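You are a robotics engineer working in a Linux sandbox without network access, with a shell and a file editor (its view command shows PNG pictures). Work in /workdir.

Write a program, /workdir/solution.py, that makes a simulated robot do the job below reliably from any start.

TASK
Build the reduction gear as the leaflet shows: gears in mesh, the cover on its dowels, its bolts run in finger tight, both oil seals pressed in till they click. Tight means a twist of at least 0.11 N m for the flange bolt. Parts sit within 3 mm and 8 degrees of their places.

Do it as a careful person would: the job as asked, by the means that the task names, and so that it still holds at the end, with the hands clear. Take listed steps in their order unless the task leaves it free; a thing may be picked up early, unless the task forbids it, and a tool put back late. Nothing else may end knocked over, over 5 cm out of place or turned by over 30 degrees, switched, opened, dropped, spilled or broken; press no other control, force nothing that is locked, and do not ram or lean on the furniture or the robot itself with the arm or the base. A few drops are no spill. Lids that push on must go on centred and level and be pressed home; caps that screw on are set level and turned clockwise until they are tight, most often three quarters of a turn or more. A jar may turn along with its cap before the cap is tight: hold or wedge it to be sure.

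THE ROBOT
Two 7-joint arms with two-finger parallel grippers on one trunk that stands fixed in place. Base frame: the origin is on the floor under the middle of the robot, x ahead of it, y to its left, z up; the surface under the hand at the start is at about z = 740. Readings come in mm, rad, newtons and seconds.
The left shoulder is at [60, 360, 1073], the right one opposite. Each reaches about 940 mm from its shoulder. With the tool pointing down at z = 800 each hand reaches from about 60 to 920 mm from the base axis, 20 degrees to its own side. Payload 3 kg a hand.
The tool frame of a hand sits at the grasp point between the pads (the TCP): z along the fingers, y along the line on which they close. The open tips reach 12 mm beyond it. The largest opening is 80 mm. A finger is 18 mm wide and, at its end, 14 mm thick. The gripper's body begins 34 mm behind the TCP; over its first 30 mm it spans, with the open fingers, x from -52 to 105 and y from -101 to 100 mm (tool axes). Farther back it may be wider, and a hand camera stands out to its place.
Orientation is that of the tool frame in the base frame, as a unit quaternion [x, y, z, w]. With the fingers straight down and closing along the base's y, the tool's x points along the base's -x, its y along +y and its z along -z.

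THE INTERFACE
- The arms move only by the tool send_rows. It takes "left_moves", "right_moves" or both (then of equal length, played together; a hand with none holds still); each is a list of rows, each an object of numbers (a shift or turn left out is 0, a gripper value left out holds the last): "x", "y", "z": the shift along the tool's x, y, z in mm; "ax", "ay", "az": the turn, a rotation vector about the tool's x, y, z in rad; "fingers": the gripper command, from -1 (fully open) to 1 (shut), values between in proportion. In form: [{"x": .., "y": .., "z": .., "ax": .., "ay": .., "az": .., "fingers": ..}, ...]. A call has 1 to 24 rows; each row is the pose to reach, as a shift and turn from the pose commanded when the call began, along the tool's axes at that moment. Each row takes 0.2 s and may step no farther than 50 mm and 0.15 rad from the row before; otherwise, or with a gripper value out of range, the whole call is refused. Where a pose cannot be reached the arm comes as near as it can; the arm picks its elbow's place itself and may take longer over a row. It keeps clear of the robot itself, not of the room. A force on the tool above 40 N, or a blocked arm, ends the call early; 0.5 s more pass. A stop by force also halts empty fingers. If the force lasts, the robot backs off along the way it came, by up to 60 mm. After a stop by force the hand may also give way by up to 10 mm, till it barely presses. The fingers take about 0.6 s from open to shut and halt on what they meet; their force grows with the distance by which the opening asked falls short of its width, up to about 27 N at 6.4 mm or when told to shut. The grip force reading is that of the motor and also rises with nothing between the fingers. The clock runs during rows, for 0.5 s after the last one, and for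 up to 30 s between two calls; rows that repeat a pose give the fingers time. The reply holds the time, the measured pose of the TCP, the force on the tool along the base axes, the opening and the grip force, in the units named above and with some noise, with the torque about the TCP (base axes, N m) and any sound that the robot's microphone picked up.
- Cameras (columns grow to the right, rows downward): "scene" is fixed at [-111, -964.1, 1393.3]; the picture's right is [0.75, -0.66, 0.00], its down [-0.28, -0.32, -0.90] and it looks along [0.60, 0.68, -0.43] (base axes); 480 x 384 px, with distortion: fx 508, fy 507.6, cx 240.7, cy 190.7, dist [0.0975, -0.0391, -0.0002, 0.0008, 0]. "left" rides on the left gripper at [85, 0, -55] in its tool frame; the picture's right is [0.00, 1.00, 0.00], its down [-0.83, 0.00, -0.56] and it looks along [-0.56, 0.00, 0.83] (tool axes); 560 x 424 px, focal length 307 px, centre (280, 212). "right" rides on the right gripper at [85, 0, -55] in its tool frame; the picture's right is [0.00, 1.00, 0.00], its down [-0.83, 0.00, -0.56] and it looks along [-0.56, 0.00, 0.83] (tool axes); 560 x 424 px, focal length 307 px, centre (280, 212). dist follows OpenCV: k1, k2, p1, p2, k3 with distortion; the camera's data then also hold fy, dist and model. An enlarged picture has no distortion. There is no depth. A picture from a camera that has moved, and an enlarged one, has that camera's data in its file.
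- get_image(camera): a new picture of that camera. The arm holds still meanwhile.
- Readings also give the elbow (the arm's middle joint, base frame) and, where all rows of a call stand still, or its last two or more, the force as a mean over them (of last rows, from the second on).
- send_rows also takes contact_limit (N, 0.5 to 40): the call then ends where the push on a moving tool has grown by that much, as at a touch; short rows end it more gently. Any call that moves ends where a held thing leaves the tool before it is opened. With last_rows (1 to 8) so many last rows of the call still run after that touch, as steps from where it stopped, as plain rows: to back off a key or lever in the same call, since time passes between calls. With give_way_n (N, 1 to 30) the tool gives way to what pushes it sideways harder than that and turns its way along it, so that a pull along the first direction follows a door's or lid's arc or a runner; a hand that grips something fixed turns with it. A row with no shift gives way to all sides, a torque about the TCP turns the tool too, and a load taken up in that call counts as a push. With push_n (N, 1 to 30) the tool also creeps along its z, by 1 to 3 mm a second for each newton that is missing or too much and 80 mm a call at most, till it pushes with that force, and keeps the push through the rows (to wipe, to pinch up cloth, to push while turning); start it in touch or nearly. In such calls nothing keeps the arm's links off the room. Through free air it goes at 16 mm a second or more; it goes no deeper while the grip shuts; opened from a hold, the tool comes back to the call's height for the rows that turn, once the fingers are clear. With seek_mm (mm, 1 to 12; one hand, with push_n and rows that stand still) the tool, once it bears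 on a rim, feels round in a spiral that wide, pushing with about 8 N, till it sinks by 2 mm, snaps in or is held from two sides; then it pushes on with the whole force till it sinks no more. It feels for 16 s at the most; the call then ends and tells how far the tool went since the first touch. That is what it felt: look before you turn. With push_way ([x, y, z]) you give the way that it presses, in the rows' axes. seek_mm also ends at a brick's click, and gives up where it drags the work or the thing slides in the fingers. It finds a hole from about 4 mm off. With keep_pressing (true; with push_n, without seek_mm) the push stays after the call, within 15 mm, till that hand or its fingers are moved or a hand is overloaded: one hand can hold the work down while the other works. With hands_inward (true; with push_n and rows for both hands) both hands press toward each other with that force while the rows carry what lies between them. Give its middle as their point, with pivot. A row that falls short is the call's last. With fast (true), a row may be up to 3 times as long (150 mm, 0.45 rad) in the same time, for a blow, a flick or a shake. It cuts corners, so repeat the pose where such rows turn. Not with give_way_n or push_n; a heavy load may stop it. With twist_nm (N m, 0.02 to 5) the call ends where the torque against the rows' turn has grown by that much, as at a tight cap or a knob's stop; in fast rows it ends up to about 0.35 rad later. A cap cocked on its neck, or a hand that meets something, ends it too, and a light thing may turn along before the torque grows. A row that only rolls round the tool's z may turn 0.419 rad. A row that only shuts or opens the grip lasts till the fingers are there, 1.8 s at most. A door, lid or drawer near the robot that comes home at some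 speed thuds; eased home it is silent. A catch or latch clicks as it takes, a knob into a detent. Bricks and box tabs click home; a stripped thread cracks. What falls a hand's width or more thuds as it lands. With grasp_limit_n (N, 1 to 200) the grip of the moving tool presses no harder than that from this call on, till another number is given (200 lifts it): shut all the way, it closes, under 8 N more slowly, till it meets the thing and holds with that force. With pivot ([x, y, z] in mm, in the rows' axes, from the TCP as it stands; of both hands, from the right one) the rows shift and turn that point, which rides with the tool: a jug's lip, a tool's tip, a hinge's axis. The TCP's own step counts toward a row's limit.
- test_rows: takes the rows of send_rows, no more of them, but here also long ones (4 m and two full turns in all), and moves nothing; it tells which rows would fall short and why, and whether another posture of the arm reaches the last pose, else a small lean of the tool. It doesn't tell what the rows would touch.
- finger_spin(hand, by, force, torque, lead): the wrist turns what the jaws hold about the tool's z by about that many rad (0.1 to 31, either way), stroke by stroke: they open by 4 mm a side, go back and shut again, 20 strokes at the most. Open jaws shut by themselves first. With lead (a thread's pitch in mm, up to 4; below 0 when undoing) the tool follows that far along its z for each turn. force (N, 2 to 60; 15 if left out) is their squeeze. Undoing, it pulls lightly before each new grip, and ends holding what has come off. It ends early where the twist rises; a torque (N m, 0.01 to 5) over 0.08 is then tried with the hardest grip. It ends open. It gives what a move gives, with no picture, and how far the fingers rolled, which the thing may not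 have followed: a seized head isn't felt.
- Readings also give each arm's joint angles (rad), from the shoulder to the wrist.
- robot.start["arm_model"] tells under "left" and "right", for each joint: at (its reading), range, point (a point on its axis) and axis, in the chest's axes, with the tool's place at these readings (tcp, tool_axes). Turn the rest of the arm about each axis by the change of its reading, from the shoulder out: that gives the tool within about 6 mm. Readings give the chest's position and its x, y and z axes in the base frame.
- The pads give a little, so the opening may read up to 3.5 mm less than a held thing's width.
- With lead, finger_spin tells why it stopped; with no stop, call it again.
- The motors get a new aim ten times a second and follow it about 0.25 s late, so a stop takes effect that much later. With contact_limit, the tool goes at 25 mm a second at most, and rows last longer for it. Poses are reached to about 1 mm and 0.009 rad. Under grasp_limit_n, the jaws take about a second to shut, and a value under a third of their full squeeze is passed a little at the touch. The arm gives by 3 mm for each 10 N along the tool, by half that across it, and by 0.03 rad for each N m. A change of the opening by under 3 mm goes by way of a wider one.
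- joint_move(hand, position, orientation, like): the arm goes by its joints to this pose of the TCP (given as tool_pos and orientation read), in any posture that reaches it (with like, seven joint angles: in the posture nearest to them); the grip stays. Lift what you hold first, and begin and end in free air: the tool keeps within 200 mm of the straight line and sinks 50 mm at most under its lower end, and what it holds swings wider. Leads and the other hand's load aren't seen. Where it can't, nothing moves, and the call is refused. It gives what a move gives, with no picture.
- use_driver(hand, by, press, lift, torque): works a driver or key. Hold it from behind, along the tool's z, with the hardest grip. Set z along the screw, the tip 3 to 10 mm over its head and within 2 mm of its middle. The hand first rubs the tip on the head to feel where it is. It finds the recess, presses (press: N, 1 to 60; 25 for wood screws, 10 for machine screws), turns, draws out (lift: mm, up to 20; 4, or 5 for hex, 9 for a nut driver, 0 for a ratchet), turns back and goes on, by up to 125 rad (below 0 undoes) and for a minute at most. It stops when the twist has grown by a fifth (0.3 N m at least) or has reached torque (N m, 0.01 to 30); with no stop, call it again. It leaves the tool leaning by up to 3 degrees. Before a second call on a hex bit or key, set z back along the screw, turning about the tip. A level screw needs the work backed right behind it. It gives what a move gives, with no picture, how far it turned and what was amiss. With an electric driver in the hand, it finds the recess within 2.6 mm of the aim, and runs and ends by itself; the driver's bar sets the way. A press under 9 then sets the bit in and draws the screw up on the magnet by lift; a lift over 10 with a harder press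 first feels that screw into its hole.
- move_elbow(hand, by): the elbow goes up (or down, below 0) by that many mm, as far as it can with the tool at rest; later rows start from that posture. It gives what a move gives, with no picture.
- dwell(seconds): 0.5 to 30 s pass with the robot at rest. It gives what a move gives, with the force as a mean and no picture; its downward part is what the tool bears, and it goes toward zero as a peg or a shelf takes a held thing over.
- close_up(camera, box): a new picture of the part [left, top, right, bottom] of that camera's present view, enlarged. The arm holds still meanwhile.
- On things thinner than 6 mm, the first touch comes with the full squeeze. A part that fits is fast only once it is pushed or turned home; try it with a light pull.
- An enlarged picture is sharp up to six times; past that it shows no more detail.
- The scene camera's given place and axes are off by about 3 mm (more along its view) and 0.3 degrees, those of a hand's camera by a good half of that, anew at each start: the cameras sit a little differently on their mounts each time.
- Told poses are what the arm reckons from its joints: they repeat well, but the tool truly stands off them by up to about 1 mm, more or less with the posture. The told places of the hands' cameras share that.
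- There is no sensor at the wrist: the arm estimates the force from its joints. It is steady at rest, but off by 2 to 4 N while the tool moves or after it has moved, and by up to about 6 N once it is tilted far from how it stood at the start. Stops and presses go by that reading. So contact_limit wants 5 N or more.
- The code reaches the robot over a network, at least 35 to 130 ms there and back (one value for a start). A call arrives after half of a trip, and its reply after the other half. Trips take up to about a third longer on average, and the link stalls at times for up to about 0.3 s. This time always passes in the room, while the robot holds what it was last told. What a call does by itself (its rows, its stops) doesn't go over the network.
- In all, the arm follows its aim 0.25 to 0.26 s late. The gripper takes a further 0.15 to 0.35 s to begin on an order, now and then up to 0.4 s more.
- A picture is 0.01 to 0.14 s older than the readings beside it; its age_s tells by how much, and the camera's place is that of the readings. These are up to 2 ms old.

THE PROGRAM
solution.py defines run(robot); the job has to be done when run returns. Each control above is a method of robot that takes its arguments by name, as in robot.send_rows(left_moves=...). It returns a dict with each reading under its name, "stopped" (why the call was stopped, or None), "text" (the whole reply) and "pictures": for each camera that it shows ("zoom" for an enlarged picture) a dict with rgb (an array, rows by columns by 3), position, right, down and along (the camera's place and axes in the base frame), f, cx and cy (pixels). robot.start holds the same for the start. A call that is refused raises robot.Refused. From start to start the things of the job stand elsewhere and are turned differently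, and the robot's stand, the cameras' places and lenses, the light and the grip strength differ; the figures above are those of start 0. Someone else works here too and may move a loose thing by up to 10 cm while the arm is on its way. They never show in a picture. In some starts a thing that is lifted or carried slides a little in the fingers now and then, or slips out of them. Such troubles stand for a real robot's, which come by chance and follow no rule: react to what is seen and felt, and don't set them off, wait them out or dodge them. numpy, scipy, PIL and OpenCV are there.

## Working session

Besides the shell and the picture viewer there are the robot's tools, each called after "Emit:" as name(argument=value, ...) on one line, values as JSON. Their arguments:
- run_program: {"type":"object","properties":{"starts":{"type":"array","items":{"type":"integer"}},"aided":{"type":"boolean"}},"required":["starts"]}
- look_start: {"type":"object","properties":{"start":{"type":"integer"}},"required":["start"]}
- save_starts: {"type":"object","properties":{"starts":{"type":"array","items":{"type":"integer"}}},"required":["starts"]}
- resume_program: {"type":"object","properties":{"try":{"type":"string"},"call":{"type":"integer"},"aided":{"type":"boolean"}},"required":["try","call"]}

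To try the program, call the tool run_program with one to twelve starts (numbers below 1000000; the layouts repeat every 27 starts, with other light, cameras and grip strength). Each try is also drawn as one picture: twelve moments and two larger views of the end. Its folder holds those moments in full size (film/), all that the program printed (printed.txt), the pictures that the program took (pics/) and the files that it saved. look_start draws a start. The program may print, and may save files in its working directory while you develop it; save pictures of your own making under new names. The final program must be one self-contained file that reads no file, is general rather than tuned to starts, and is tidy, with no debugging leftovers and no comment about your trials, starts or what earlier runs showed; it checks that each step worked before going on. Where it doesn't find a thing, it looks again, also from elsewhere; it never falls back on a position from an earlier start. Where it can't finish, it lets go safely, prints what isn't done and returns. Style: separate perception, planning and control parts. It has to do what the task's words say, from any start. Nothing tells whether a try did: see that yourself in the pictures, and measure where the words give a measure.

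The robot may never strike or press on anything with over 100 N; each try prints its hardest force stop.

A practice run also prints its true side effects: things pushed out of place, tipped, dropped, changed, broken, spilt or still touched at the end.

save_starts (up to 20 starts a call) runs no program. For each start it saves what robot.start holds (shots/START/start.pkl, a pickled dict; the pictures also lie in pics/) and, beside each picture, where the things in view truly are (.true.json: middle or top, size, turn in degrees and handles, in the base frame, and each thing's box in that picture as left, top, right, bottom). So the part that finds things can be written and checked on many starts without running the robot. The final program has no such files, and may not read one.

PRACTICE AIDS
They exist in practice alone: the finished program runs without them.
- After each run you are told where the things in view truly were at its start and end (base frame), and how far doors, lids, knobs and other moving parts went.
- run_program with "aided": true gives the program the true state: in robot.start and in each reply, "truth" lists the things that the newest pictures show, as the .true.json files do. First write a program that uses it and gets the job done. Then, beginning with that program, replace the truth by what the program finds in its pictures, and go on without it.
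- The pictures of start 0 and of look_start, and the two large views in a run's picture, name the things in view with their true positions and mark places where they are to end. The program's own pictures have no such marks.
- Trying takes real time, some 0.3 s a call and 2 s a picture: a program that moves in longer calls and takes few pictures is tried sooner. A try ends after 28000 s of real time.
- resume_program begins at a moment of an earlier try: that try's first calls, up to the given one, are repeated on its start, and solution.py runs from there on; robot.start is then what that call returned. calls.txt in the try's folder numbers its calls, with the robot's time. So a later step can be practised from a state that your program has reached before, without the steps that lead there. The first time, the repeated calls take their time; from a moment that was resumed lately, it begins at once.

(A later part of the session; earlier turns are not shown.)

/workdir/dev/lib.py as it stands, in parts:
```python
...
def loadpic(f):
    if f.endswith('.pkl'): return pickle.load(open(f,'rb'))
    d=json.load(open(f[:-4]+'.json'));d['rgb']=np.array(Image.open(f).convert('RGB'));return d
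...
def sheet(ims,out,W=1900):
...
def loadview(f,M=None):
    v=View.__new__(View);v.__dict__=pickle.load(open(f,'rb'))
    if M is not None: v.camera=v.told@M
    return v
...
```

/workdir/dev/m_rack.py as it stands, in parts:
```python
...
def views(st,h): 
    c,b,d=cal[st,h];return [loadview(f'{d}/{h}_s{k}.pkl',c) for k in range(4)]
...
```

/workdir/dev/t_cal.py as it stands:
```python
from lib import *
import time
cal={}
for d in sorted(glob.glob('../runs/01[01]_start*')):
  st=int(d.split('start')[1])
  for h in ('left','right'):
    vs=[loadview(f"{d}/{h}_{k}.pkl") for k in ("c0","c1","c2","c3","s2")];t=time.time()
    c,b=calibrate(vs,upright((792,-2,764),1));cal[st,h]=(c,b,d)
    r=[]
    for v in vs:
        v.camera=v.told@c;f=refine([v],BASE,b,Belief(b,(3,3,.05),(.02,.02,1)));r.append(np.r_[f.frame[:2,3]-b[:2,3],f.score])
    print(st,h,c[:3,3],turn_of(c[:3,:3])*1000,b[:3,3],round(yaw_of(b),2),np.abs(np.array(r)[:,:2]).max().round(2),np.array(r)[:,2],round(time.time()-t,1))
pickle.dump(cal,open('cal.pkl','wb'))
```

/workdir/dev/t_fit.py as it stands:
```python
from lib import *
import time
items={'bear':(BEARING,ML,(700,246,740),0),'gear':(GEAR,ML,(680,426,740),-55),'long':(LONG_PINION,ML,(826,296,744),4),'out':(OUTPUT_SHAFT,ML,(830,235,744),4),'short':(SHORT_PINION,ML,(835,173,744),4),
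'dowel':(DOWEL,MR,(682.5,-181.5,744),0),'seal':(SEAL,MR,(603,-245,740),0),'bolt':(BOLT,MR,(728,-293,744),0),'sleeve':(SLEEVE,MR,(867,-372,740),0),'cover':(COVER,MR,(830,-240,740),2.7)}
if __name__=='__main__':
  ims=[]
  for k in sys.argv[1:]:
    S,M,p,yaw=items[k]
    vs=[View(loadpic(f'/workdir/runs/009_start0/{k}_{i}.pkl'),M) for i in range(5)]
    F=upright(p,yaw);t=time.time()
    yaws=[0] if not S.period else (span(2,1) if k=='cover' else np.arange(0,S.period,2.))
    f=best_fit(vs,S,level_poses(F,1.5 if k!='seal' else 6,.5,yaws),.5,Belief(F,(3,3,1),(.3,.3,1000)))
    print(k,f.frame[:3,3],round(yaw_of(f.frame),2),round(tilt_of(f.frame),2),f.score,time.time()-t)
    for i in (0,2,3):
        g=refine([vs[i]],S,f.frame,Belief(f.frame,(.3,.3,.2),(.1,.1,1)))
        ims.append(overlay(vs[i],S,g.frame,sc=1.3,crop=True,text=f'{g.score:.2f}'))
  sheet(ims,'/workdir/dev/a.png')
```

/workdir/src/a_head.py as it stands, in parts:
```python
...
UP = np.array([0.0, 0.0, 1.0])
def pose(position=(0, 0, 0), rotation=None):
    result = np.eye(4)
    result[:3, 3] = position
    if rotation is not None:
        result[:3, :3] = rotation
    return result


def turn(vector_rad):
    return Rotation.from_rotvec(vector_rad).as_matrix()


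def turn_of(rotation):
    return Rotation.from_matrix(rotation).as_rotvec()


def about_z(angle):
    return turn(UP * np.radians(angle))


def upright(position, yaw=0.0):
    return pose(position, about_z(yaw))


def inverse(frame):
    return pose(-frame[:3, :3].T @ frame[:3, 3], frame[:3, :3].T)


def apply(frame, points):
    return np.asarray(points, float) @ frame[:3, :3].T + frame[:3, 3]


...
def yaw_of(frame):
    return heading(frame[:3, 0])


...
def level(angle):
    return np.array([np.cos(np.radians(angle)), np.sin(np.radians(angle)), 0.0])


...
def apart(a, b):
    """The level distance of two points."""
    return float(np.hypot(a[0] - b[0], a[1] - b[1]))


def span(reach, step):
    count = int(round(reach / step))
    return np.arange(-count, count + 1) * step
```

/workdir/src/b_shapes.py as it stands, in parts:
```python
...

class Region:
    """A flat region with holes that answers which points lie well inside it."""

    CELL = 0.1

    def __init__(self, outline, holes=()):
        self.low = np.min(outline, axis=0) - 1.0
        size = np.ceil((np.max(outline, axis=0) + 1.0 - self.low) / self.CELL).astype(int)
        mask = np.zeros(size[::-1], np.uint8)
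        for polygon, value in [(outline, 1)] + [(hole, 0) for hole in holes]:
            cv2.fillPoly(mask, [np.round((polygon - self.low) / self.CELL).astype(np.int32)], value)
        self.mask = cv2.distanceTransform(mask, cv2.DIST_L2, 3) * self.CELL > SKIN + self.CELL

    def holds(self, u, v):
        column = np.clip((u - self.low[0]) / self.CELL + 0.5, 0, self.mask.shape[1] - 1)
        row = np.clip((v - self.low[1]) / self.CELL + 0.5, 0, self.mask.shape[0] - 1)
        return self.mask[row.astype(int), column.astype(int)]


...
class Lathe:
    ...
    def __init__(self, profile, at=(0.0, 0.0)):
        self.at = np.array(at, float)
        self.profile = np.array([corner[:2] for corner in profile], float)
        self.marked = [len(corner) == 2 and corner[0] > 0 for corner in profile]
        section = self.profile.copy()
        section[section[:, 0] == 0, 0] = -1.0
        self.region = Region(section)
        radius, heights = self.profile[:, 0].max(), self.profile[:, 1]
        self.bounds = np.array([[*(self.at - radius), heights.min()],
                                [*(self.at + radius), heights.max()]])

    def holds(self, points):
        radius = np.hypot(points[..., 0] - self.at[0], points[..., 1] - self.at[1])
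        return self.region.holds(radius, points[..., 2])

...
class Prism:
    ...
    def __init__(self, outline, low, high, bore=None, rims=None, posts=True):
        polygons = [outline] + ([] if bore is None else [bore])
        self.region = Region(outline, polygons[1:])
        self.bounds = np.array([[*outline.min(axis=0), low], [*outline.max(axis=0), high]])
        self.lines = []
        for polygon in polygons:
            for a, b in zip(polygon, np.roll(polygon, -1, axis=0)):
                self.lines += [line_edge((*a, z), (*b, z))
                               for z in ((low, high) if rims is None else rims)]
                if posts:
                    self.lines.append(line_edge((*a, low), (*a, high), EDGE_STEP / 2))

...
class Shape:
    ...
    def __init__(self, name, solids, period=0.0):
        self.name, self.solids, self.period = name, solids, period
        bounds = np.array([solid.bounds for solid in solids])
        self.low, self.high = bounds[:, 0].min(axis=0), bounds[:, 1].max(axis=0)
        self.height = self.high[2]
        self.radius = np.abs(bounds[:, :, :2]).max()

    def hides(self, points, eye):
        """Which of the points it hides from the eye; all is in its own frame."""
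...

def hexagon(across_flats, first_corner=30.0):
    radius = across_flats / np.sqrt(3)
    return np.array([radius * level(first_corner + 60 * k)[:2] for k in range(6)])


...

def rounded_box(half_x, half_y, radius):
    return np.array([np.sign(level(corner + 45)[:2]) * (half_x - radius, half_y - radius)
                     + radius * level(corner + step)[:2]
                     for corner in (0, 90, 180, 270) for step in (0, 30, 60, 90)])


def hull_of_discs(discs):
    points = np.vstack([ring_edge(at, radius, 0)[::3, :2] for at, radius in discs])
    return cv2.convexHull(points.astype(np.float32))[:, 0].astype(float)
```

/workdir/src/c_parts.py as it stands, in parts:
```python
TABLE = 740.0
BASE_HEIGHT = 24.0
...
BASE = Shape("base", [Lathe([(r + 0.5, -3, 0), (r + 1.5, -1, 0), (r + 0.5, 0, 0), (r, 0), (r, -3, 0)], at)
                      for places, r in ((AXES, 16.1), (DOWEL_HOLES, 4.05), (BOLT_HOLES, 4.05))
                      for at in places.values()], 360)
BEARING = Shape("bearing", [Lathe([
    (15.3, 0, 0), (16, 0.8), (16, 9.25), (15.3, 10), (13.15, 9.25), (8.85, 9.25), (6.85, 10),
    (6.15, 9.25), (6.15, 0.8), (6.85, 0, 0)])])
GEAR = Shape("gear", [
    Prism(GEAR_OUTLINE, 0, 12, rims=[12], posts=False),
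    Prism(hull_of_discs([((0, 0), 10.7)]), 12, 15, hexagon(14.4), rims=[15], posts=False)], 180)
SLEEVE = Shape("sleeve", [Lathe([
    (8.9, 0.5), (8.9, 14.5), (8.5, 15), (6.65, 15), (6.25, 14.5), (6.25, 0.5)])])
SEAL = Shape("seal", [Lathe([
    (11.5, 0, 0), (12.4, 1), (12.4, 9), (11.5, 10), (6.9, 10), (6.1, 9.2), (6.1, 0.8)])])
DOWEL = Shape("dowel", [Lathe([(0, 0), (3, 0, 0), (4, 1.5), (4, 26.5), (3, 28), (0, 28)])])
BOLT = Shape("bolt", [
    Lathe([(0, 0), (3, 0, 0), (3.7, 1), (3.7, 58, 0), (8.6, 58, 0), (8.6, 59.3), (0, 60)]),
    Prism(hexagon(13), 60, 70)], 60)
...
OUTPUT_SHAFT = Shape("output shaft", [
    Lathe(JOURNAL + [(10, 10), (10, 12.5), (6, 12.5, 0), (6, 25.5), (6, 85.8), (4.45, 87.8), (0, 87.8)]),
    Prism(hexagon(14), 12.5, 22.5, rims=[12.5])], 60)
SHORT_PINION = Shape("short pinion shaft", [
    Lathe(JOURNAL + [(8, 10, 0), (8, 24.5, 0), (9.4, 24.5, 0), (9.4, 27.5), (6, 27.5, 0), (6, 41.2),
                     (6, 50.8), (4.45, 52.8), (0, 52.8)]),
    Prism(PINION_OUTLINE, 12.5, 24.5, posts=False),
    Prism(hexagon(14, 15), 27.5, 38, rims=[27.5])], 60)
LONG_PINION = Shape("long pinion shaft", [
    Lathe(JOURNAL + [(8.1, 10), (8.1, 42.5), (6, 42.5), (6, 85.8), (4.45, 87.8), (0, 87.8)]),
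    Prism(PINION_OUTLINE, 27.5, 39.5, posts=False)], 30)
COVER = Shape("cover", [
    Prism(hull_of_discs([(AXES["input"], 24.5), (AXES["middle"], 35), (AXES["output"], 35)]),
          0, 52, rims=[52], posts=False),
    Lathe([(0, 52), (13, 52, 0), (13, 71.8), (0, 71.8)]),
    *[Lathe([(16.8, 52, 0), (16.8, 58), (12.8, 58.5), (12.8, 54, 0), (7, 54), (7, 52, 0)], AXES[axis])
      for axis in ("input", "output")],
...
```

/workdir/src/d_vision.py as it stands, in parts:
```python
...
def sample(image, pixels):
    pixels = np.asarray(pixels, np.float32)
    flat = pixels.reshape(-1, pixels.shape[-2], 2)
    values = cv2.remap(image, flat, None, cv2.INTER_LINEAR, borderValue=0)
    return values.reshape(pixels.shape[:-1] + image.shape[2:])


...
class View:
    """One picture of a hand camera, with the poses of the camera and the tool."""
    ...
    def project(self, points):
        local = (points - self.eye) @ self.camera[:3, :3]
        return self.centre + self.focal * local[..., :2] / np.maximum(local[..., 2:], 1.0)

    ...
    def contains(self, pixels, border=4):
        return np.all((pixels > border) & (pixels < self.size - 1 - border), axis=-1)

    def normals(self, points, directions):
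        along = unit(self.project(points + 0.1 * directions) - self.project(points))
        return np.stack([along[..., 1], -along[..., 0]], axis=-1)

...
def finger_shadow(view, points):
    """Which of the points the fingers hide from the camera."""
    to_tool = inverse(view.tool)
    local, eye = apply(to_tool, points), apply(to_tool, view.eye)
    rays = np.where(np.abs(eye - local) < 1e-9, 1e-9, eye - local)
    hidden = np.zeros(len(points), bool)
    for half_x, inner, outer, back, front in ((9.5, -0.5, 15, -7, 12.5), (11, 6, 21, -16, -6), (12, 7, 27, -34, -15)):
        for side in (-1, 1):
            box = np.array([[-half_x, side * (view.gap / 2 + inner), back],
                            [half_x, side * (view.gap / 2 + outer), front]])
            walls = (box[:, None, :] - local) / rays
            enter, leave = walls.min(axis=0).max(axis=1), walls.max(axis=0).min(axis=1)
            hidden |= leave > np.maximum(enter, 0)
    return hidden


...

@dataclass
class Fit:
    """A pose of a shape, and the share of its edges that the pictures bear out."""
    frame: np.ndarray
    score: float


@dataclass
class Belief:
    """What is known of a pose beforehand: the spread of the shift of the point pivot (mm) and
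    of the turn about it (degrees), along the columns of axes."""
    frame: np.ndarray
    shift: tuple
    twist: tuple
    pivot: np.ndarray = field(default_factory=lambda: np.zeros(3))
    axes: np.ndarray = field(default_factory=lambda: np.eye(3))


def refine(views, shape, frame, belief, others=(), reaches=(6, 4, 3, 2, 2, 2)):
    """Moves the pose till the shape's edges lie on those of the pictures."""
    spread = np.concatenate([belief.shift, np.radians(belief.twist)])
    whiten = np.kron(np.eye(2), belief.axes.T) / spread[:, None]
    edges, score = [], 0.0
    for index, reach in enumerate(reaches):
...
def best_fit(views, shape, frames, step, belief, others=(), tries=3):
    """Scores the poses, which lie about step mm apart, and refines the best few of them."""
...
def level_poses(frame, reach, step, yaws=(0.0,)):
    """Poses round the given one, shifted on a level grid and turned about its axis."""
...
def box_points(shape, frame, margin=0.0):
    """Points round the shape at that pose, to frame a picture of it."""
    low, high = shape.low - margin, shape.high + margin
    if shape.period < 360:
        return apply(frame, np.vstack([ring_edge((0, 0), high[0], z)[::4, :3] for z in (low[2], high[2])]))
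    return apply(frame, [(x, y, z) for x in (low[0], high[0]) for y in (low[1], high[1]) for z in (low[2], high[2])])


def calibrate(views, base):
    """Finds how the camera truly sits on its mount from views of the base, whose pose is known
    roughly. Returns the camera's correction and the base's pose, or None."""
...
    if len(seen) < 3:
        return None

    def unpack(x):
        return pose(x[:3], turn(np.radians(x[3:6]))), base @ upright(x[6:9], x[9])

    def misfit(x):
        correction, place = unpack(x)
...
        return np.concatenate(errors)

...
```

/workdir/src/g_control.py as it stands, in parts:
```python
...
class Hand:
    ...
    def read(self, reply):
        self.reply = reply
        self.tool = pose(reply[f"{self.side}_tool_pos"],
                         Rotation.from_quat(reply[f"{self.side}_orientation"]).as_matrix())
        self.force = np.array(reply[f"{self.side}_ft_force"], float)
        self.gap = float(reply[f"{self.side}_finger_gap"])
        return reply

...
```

```bash
cd /workdir; python - <<'E'
p='src/d_vision.py';s=open(p).read()
i=s.index('def calibrate')
s=s[:i]+'''def calibrate(views, base):
    """Finds how the camera truly sits on its mount from views of the base, whose pose is known
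    roughly. Returns the camera's correction and the base's pose, or None."""
    belief = Belief(base, (9, 9, 5), (1, 1, 4))
    fits = [best_fit([view], BASE, level_poses(base, 9, 1, span(3, 1)), 1, belief) for view in views]
    seen = [(view.told, inverse(view.camera) @ fit.frame) for view, fit in zip(views, fits) if fit.score > 0.5]
    if len(seen) < 3:
        return None

    def unpack(x):
        return pose(x[:3], turn(np.radians(x[3:6]))), base @ upright(x[6:9], x[9])

    def misfit(x):
        correction, place = unpack(x)
        errors = [x[:6] / (2, 2, 2, 0.3, 0.3, 0.3), [(place[2, 3] - TABLE - BASE_HEIGHT) / 0.6]]
        for told, relative in seen:
            error = inverse(place) @ told @ correction @ relative
            errors += [error[:3, 3] / (0.2, 0.2, 0.3), turn_of(error[:3, :3]) / (0.002, 0.002, 0.0007)]
        return np.concatenate(errors)

    return unpack(least_squares(misfit, np.zeros(10)).x)
'''
open(p,'w').write(s)
E
cd dev; python t_cal.py | cut -c1-90; python - <<'E'
from lib import *
for st in (0,1,2):
  for h in ('left','right'):
    vs=[View(loadpic(f'../runs/008_start{st}/{h}_{k:02d}.pkl')) for k in range(11)]
    c,b=calibrate(vs,upright((792,-2,764),1));print(st,h,c[:3,3],turn_of(c[:3,:3])*1000,b[:3,3],round(yaw_of(b),2))
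    if st==0:
      for v in vs+[loadview(f'../runs/010_start0/{h}_c{k}.pkl') for k in range(4)]:
        v.camera=v.told@c;f=refine([v],BASE,b,Belief(b,(9,9,5),(1,1,4)));e=inverse(b)@f.frame;print('    ',e[:3,3],turn_of(e[:3,:3])*1000)
E
```

```text
0 left [-0.66 -1.66  0.42] [ 0.18 -0.99 -0.72] [789.53   0.06 763.82] 0.0 0.33 [0.93 0.93 
0 right [-0.79  0.03 -0.44] [1.51 0.99 0.31] [788.67   1.31 764.09] 0.05 0.28 [0.97 0.98 0
3 left [ 0.6   0.64 -2.68] [ 0.12  1.24 -1.36] [789.44  -0.66 763.84] 0.04 0.21 [0.98 0.98
3 right [-1.19 -0.81 -0.76] [-2.68 -0.26 -3.12] [791.04   0.34 763.73] 0.02 0.2 [0.96 0.97
4 left [ 1.36 -0.27  0.7 ] [-1.19 -0.98  4.07] [790.63  -0.76 763.63] -0.1 0.76 [0.95 0.97
4 right [ 0.53 -0.07  0.99] [0.   0.43 4.19] [789.24   0.51 764.02] -0.02 0.41 [0.95 0.94 
5 left [-0.14  1.58  0.98] [-0.91  0.03 -4.23] [789.71  -0.3  763.83] 0.13 0.52 [0.94 0.93
5 right [ 0.94  0.94 -2.31] [ 1.72 -0.18 -0.68] [790.8   -1.09 763.75] -0.04 0.15 [0.98 0.
6 left [-0.32 -0.24  0.1 ] [ 0.01  1.58 -0.8 ] [789.15  -1.09 763.62] 0.13 0.29 [0.93 0.93
6 right [ 1.05 -1.14 -2.57] [-1.22  1.59  4.51] [789.33  -0.1  763.66] -0.24 0.17 [0.94 0.
7 left [ 1.77  0.45 -1.29] [-2.4  -4.16  1.39] [790.92   0.33 763.72] 0.15 0.43 [0.89 0.92
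7 right [-1.87 -1.07 -3.64] [-1.34 -2.66 -0.36] [789.66   1.24 763.66] 0.21 0.1 [0.98 0.98
0 left [-0.8  -2.11  0.85] [-1.78  0.37 -0.45] [789.52   0.09 763.98] -0.0
     [-0.03  0.1   0.18] [ 1.99  4.67 -0.11]
     [-0.01  0.07  0.07] [ 1.92  4.05 -0.22]
     [-0.02 -0.06  0.09] [2.02 2.65 0.23]
     [ 0.    0.05 -0.46] [-2.04  5.63 -0.94]
     [ 0.03 -0.09 -0.48] [-5.35  1.88  0.1 ]
     [-0.02 -0.22 -0.01] [-3.18 -2.    0.65]
     [-0.04  0.33  0.1 ] [-0.72 -1.1   0.64]
     [ 0.01 -0.13  0.17] [ 1.63 -1.51 -0.06]
     [ 0.23 -0.19  0.31] [ 1.79 -0.73 -0.4 ]
     [0.26 0.01 0.06] [0.51 0.02 0.06]
     [-0.44  0.15  0.08] [-0.16 -1.38 -0.12]
     [ 0.04 -0.06 -0.27] [ 1.29  0.69 -0.17]
     [-0.23  0.08  0.17] [-0.66 -1.43  0.04]
     [0.08 0.   0.01] [-3.26 -2.79  0.58]
     [-0.02 -0.08 -0.49] [-4.06 -0.39 -0.02]
0 right [-0.94 -0.31 -0.11] [ 0.1   1.07 -3.26] [788.78   1.42 763.87] 0.24
     [ 0.07 -0.22 -0.35] [ 1.8   2.65 -0.19]
     [-0.14  0.28 -0.24] [1.3  2.98 0.53]
     [-0.04 -0.   -0.32] [-0.    3.12 -0.61]
     [0.25 0.04 0.05] [2.69 2.71 0.23]
     [ 0.01 -0.13 -0.02] [ 3.9   1.14 -0.25]
     [-0.07  0.08 -0.1 ] [ 2.95  0.51 -0.35]
     [-0.13  0.07  0.04] [2.11 0.95 0.15]
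     [-0.07 -0.21  0.36] [1.38 0.84 0.23]
     [0.07 0.15 0.06] [1.08 2.27 0.18]
     [0.05 0.03 0.3 ] [ 0.3   0.93 -0.14]
     [ 0.01 -0.1   0.17] [-0.22  1.22  0.16]
     [ 0.09 -0.09  0.2 ] [ 0.65  0.6  -0.13]
     [-0.47  0.08  0.08] [1.58 1.23 0.67]
     [-0.08 -0.14  0.07] [ 1.65 -0.21  0.51]
     [ 0.01 -0.1   0.02] [ 2.39  0.32 -0.28]
1 left [-1.12 -0.67  1.2 ] [-5.4   3.89 -7.07] [790.37   0.05 764.56] 0.23
1 right [-0.52  0.44 -1.55] [-3.2  -1.73  0.36] [789.85  -0.36 763.29] 0.12
2 left [1.64 0.18 0.32] [1.73 1.23 1.55] [789.83  -0.17 763.98] 0.02
2 right [ 0.5  -0.56  1.99] [-1.7   1.79 -0.8 ] [790.03   0.4  763.44] 0.03
```

```bash
cd /workdir; sed -i 's|(0.002, 0.002, 0.0007)|(0.005, 0.005, 0.0007)|' src/d_vision.py; cd dev; python t_cal.py >/dev/null; cat > m_leaf.py <<'E'
from m_rack import *
from scipy.optimize import minimize
c=cal[0,'left'][0];vs=views(0,'left')[1:3]+[views(0,'right')[2],View(loadpic('../runs/005_start0/leaf.pkl'))]
def rect(v,x,S=np.arange(-230,230,1.),T=np.arange(330,-20,-1.)):
    o=np.array([x[0],60,740]);a=level(x[1]+90);b=np.cos(np.radians(x[2]))*UP+np.sin(np.radians(x[2]))*level(x[1])
    P=o+S[None,::-1,None]*a+T[:,None,None]*b;u=v.project(P);return sample(v.rgb,u),v.contains(u)
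def cost(x):
    r=[rect(v,x,np.arange(-150,150,2.),np.arange(100,10,-2.)) for v in vs];s=0
    for i,j in ((1,3),(2,3),(1,2)):
        m=r[i][1]&r[j][1]
        a,b=[cv2.GaussianBlur(r[k][0].astype(np.float32),(0,0),1.2)[m].ravel() for k in (i,j)]
        if len(a)>500: s-=np.corrcoef(a,b)[0,1]
    return s
best=min((minimize(cost,[x,y,l],method='Nelder-Mead',options=dict(initial_simplex=np.array([x,y,l])+np.r_[[[0,0,0]],np.diag([5,3,5])])) for x in (900,915) for y in (-3,) for l in (15,30,45)),key=lambda r:r.fun)
print(best.x,best.fun);sheet([rect(v,best.x)[0] for v in vs],'a.png')
E
python m_leaf.py
```

```text
[909.09  -2.91  30.9 ] -2.953203129037736
```

View /workdir/dev/a.png

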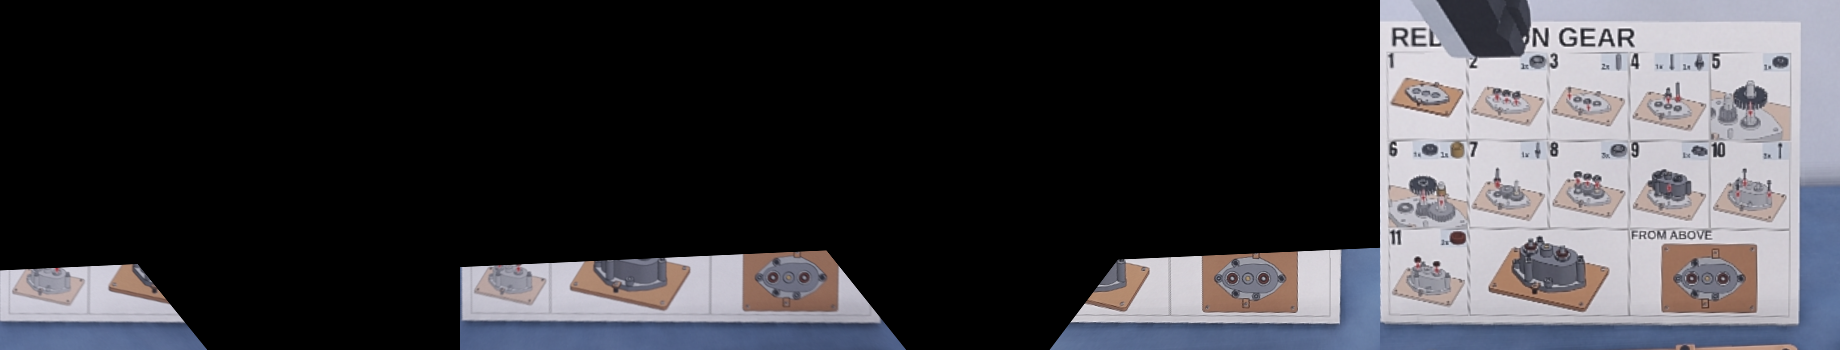

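```bash
cd /workdir; cat > src/e_survey.py <<'E'


# ======================================================================================
# Perception: finding things on the table
# ======================================================================================

TONES = ("table", "grey", "cream", "copper", "brass", "red")
PLAN_LOW, PLAN_HIGH = np.array([460.0, -660.0]), np.array([1100.0, 660.0])


def ramp(values, low, high):
    return np.clip((values - low) / (high - low), 0, 1)


def tones_of(view):
    """How surely each pixel has each tone. Hues count from the table's, which shade leaves alone."""
    red, green, blue = np.moveaxis(np.log(cv2.GaussianBlur(view.rgb.astype(np.float32), (0, 0), 0.7) + 5), -1, 0)
    warmth, tint = red - blue, green - (red + blue) / 2
    bare = warmth < np.percentile(warmth, 10) + 0.08
    warmth, tint = warmth - np.median(warmth[bare]), tint - np.median(tint[bare])
    thing, pale, warm = ramp(warmth, 0.05, 0.11), ramp(warmth, 0.3, 0.37), ramp(warmth, 0.5, 0.58)
    return {"table": 1 - thing, "thing": thing, "grey": thing * (1 - ramp(warmth, 0.34, 0.42)),
            "cream": pale * (1 - warm), "copper": warm * ramp(tint, -0.1, -0.06),
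            "brass": ramp(warmth, 0.35, 0.5) * ramp(tint, 0.01, 0.05), "red": warm * ramp(-tint, 0.04, 0.08)}


class Plan:
    """The views laid onto a level plane, as one map for each tone."""

    def __init__(self, views, height, cell, names):
        self.cell = cell
        xs, ys = (np.arange(low, high, cell) for low, high in zip(PLAN_LOW, PLAN_HIGH))
        self.points = np.stack(np.meshgrid(xs, ys, [height], indexing="ij"), axis=-1)[:, :, 0]
        self.count = np.zeros(self.points.shape[:2], np.float32)
        sums = {name: np.zeros_like(self.count) for name in names}
        for view in views:
            pixels, tones = view.project(self.points), tones_of(view)
            seen = sample(view.free_pixels(), pixels) > 0.99
            self.count += seen
            for name in names:
                sums[name] += seen * sample(tones[name], pixels)
        self.maps = {name: np.where(self.count > 0, total / np.maximum(self.count, 1), np.float32(0.4))
                     for name, total in sums.items()}


@dataclass
class Pattern:
    """How a thing looks from above, in the plane at that height over the table. Each mark is a
    tone with a test of the thing's own (x, y) that tells where the tone must be."""
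    height: float
    marks: list
    reach: float
    yaws: tuple = (0.0,)
    cell: float = 1.0

    def matches(self, views):
        """Poses on the table with their scores, the best first."""
        plan = Plan(views, TABLE + self.height, self.cell, [tone for tone, _ in self.marks])
        steps = span(self.reach, self.cell)
        grid = np.stack(np.meshgrid(steps, steps, indexing="ij"), axis=-1)
        scores = np.ones((len(self.yaws), *plan.count.shape), np.float32)
        for score, yaw in zip(scores, self.yaws):
            for tone, covers in self.marks:
                kernel = covers(grid @ about_z(yaw)[:2, :2]).astype(np.float32)
                score *= cv2.filter2D(plan.maps[tone], -1, kernel / kernel.sum(), borderType=cv2.BORDER_REPLICATE)
        best = cv2.GaussianBlur(scores.max(axis=0), (0, 0), 1.0)
        peaks = np.argwhere((best > 0.3) & (best == cv2.dilate(best, np.ones((15, 15)))))
        found = [Fit(upright((*plan.points[i, j, :2], TABLE), self.yaws[scores[:, i, j].argmax()]), float(best[i, j]))
                 for i, j in peaks]
        return sorted(found, key=lambda fit: -fit.score)


def band(block, inner, outer):
    return lambda xy: (block.outside(xy) >= inner) & (block.outside(xy) <= outer)


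def strip(x_range, y_range):
    return lambda xy: ((xy[..., 0] > x_range[0]) & (xy[..., 0] < x_range[1])
                       & (np.abs(xy[..., 1]) >= y_range[0]) & (np.abs(xy[..., 1]) < y_range[1]))


def ring_pattern(height, tone, radii, ground, ground_radii):
    centre = disc(0, 0)
    return Pattern(height, [(tone, band(centre, *radii)), (ground, band(centre, *ground_radii))], ground_radii[1])


def slab_pattern(block, tone):
    return Pattern(block.top, [(tone, band(block, -9, -1)), ("table", band(block, 2, 8))],
                   np.hypot(*block.half) + 8, tuple(span(90, 3)[1:]), 2.0)


PATTERNS = {
    BEARING: ring_pattern(6, "grey", (8, 15.5), "table", (20, 24)),
    GEAR: ring_pattern(8, "grey", (13, 26), "table", (32, 37)),
    SEAL: ring_pattern(7, "red", (7.5, 12.5), "table", (17, 21)),
    SLEEVE: ring_pattern(12, "brass", (6.5, 8.5), "table", (16, 21)),
    COVER: ring_pattern(73, "brass", (0, 4.5), "grey", (8, 12)),
    FIXTURE: slab_pattern(FIXTURE.blocks[0], "copper"),
    **{rack: slab_pattern(rack.blocks[0], "cream") for rack in RACKS},
    LEAFLET: Pattern(0, [("thing", strip((2, 30), (0, 205))), ("table", strip((-12, -3), (0, 205))),
                         ("table", strip((-10, 6), (216, 236)))], 240, tuple(span(45, 3)), 3.0)}


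def spot(views, shape, least=0.5):
    """Where small things of that shape show in any one of the views, the surest first."""
    matches = sorted((fit for view in views for fit in PATTERNS[shape].matches([view])), key=lambda fit: -fit.score)
    found = []
    for fit in matches:
        if fit.score > least and all(apart(fit.frame[:3, 3], other.frame[:3, 3]) > 1.6 * shape.radius for other in found):
            found.append(fit)
    return found
E
python - <<'E'
p='src/d_vision.py';s=open(p).read()
s=s.replace('''    def normals(self, points, directions):''','''    def free_pixels(self):
        """A mask of the pixels that the open fingers leave free."""
        mask = np.ones(self.rgb.shape[:2], np.float32)
        for low, high in finger_boxes(self.gap, 1.5):
            corners = self.project(apply(self.tool, corners_of(low, high)))
            cv2.fillConvexPoly(mask, cv2.convexHull(np.round(corners).astype(np.int32)), 0)
        return mask

    def normals(self, points, directions):''')
s=s.replace('''    for half_x, inner, outer, back, front in ((9.5, -0.5, 15, -7, 12.5), (11, 6, 21, -16, -6), (12, 7, 27, -34, -15)):
        for side in (-1, 1):
            box = np.array([[-half_x, side * (view.gap / 2 + inner), back],
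                            [half_x, side * (view.gap / 2 + outer), front]])
            walls = (box[:, None, :] - local) / rays
            enter, leave = walls.min(axis=0).max(axis=1), walls.max(axis=0).min(axis=1)
            hidden |= leave > np.maximum(enter, 0)
''','''    for box in finger_boxes(view.gap, 0.5):
        walls = (box[:, None, :] - local) / rays
        enter, leave = walls.min(axis=0).max(axis=1), walls.max(axis=0).min(axis=1)
        hidden |= leave > np.maximum(enter, 0)
''')
s=s.replace("return apply(frame, [(x, y, z) for x in (low[0], high[0]) for y in (low[1], high[1]) for z in (low[2], high[2])])","return apply(frame, corners_of(low, high))")
open(p,'w').write(s)

p='src/a_head.py';s=open(p).read()
s=s.replace('''def span(reach, step):''','''def corners_of(low, high):
    return np.array([(x, y, z) for x in (low[0], high[0]) for y in (low[1], high[1]) for z in (low[2], high[2])])


def span(reach, step):''')
open(p,'w').write(s)

p='src/b_shapes.py';s=open(p).read()
s=s.replace('''class Region:''','''@dataclass
class Block:
    """An upright box with rounded corners and no bottom: the room that a thing takes up."""
    half: tuple
    radius: float
    top: float
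    at: tuple = (0.0, 0.0)

    def outside(self, xy):
        """The level distance from its outline, below 0 within it."""
        excess = np.abs(xy - self.at) - self.half + self.radius
        return np.linalg.norm(np.maximum(excess, 0), axis=-1) + np.minimum(excess.max(axis=-1), 0) - self.radius

    def distance(self, points):
        side, above = self.outside(points[..., :2]), points[..., 2] - self.top
        return np.hypot(np.maximum(side, 0), np.maximum(above, 0)) + np.minimum(np.maximum(side, above), 0)


def disc(radius, top, at=(0.0, 0.0)):
    return Block((radius, radius), radius, top, tuple(at))


class Region:''')
s=s.replace('''                                [*(self.at + radius), heights.max()]])
''','''                                [*(self.at + radius), heights.max()]])
        steps = [(r, z) for r, z in self.profile if r > self.profile[heights > z, 0].max(initial=0) + 1.6]
        self.blocks = [disc(self.profile[heights >= z - 2, 0].max(), z, at) for _, z in steps]
''')
s=s.replace('''        self.lines = []
''','''        half = np.ptp(outline, axis=0) / 2
        round_one = disc(np.linalg.norm(outline, axis=1).max(), high)
        self.blocks = [round_one if half[1] < 1.3 * half[0] else Block(half, half[0], high, self.bounds[0, :2] + half)]
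        self.lines = []
''')
s=s.replace('''        self.radius = np.abs(bounds[:, :, :2]).max()
''','''        self.radius = np.abs(bounds[:, :, :2]).max()
        self.blocks = [block for solid in solids for block in solid.blocks]
''')
s=s.replace('''def hexagon(''','''@dataclass(eq=False)
class Furniture:
    """Something that only stands about; a rack has slots, each with the shape that it holds."""
    name: str
    blocks: list
    slots: tuple = ()


def hexagon(''')
i=s.index('def rounded_box');j=s.index('def hull_of_discs')
s=s[:i]+s[j:]
open(p,'w').write(s)

p='src/c_parts.py';s=open(p).read()
s=s.replace('''    (11.5, 0, 0), (12.4, 1), (12.4, 9), (11.5, 10), (6.9, 10), (6.1, 9.2), (6.1, 0.8)])])''','''    (12.2, 0, 0), (13, 0.8), (13, 9.2), (12.2, 10), (7, 10), (6.2, 9.2), (6.2, 0.8)])])''')
s=s.rstrip()+'''

FIXTURE = Furniture("fixture", [Block((84.5, 117.5), 5, 10.5)])
MOUNT = Furniture("base and its clamps", [
    Block((50, 60), 35, 0), Block((22, 90), 22, 0, (0, -5)),
    Block((15, 10), 3, 9, (-62, 2)), Block((15, 10), 3, 9, (60, -21))])
SHAFT_RACK = Furniture("shaft rack", [Block((25.5, 95.5), 4, 14)],
                       ((LONG_PINION, 62), (OUTPUT_SHAFT, 0), (SHORT_PINION, -62)))
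BOLT_RACK = Furniture("bolt rack", [Block((22, 70), 4, 34)], ((BOLT, 48), (BOLT, 0), (BOLT, -48)))
DOWEL_RACK = Furniture("dowel rack", [Block((20, 40), 4, 12.5)], ((DOWEL, 22), (DOWEL, -22)))
RACKS = (SHAFT_RACK, BOLT_RACK, DOWEL_RACK)
RACK_FLOOR = 4.0
LEAFLET = Furniture("leaflet", [Block((100, 215), 0, top, (100 + 0.55 * (top - 20), 0)) for top in range(20, 290, 20)])


def finger_boxes(gap, margin=0.0):
    """The two fingers as boxes (low corner, high corner) in the tool's frame."""
    boxes = [np.sort([(-half_x, side * (gap / 2 + inner), back), (half_x, side * (gap / 2 + outer), front)], axis=0)
             for half_x, inner, outer, back, front in ((9, 0, 14.5, -6, 12), (10.5, 6, 20.5, -16, -6), (11.5, 7, 26.5, -34, -16))
             for side in (-1, 1)]
    return [box + np.array([[-margin], [margin]]) for box in boxes]
'''
open(p,'w').write(s)
E
cd dev; sed -i "s/'seal':(SEAL,MR,(603,-245,740),0)/'seal':(SEAL,MR,(601.5,-245,740),0)/" t_fit.py; python t_dims.py seal cover bolt; python - <<'E'
from lib import *
for S in (BEARING,GEAR,SEAL,SLEEVE,DOWEL,BOLT,OUTPUT_SHAFT,SHORT_PINION,LONG_PINION,COVER): print(S.name,[(round(float(b.radius),1),round(float(b.top),1)) for b in S.blocks])
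E
```

```text
== seal [ 601.45 -244.88  739.99] 79.7 0.32
    (12.2, 0.0) -> 
    (13.0, 0.8) -> (13.05,0.9):11.8
    (13.0, 9.2) -> (13.00,9.2):26.4
    (12.2, 10.0) -> (12.20,10.0):13.8
    (7.0, 10.0) -> (6.60,9.2):35.6 (7.45,10.0):19.3
    (6.2, 9.2) -> (6.60,9.2):35.6
    (6.2, 0.8) -> (6.60,0.9):10.0
== cover [ 830.05 -240.01  740.01] 2.7 0.52
    (13.0, 52.0) -> 
    (13.0, 71.8) -> (13.00,71.9):17.9
   [ 0.  38.3] (16.8, 52.0) -> (17.40,52.5):14.0
   [ 0.  38.3] (16.8, 58.0) -> 
   [ 0.  38.3] (12.8, 58.5) -> 
   [ 0.  38.3] (12.8, 54.0) -> 
   [ 0.  38.3] (7.0, 54.0) -> 
   [ 0.  38.3] (7.0, 52.0) -> 
   [  0.  -38.3] (16.8, 52.0) -> (17.25,52.4):18.2
   [  0.  -38.3] (16.8, 58.0) -> 
   [  0.  -38.3] (12.8, 58.5) -> (13.10,57.4):19.9
   [  0.  -38.3] (12.8, 54.0) -> 
   [  0.  -38.3] (7.0, 54.0) -> 
   [  0.  -38.3] (7.0, 52.0) -> 
   [  0.  -82.3] (9.35, 0.0) -> (9.20,-0.2):3.7
   [  0.  -82.3] (9.35, 52.0) -> (9.30,52.0):19.7
   [  0.  -82.3] (4.55, 52.0) -> (4.55,52.0):47.3
   [  0.  -82.3] (4.55, 0.0) -> 
   [-37.5  30. ] (9.35, 0.0) -> (9.70,0.6):3.5
   [-37.5  30. ] (9.35, 52.0) -> (9.35,52.0):31.2
   [-37.5  30. ] (4.55, 52.0) -> (4.55,52.0):64.9
   [37.5 30. ] (9.35, 0.0) -> 
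   [37.5 30. ] (9.35, 52.0) -> (9.40,52.1):31.6
   [37.5 30. ] (4.55, 52.0) -> (4.55,52.0):61.3
   [37.5 30. ] (4.55, 0.0) -> (4.80,1.1):2.7 (4.75,0.4):2.6
   [ 0.  71.5] (9.3, 0.0) -> 
   [ 0.  71.5] (9.3, 13.0) -> (9.45,13.5):15.5
   [ 0.  71.5] (4.3, 13.3) -> (4.40,13.6):22.3
   [ 0.  71.5] (4.3, 0.0) -> 
   [-44. -20.] (9.3, 0.0) -> (9.50,0.2):5.4
   [-44. -20.] (9.3, 13.0) -> (9.40,13.2):18.3
   [-44. -20.] (4.3, 13.3) -> (4.30,13.5):29.9
   [-44. -20.] (4.3, 0.0) -> (4.25,0.6):6.0
== bolt [ 728.01 -292.98  744.  ] 31.3 0.46
    (8.6, 58.0) -> 
    (8.6, 59.3) -> (8.60,59.2):33.6 (8.55,60.2):29.8
bearing [(16.0, 10.0), (16.0, 10.0)]
gear [(27.8, 12.0), (10.7, 15.0)]
seal [(13.0, 10.0), (13.0, 10.0)]
sleeve [(8.9, 15.0), (8.9, 15.0)]
dowel [(4.0, 28.0)]
bolt [(8.6, 59.3), (7.5, 70.0)]
output shaft [(10.0, 12.5), (6.0, 87.8), (8.1, 22.5)]
short pinion shaft [(9.4, 27.5), (6.0, 52.8), (13.8, 24.5), (8.1, 38.0)]
long pinion shaft [(8.1, 42.5), (6.0, 87.8), (13.8, 39.5)]
cover [(35.0, 52.0), (13.0, 71.8), (16.8, 58.0), (16.8, 58.5), (16.8, 58.0), (16.8, 58.5), (9.3, 52.0), (9.3, 52.0), (9.3, 52.0), (9.3, 52.0), (9.3, 52.0), (9.3, 52.0), (9.3, 13.0), (9.3, 13.3), (9.3, 13.0), (9.3, 13.3)]
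```

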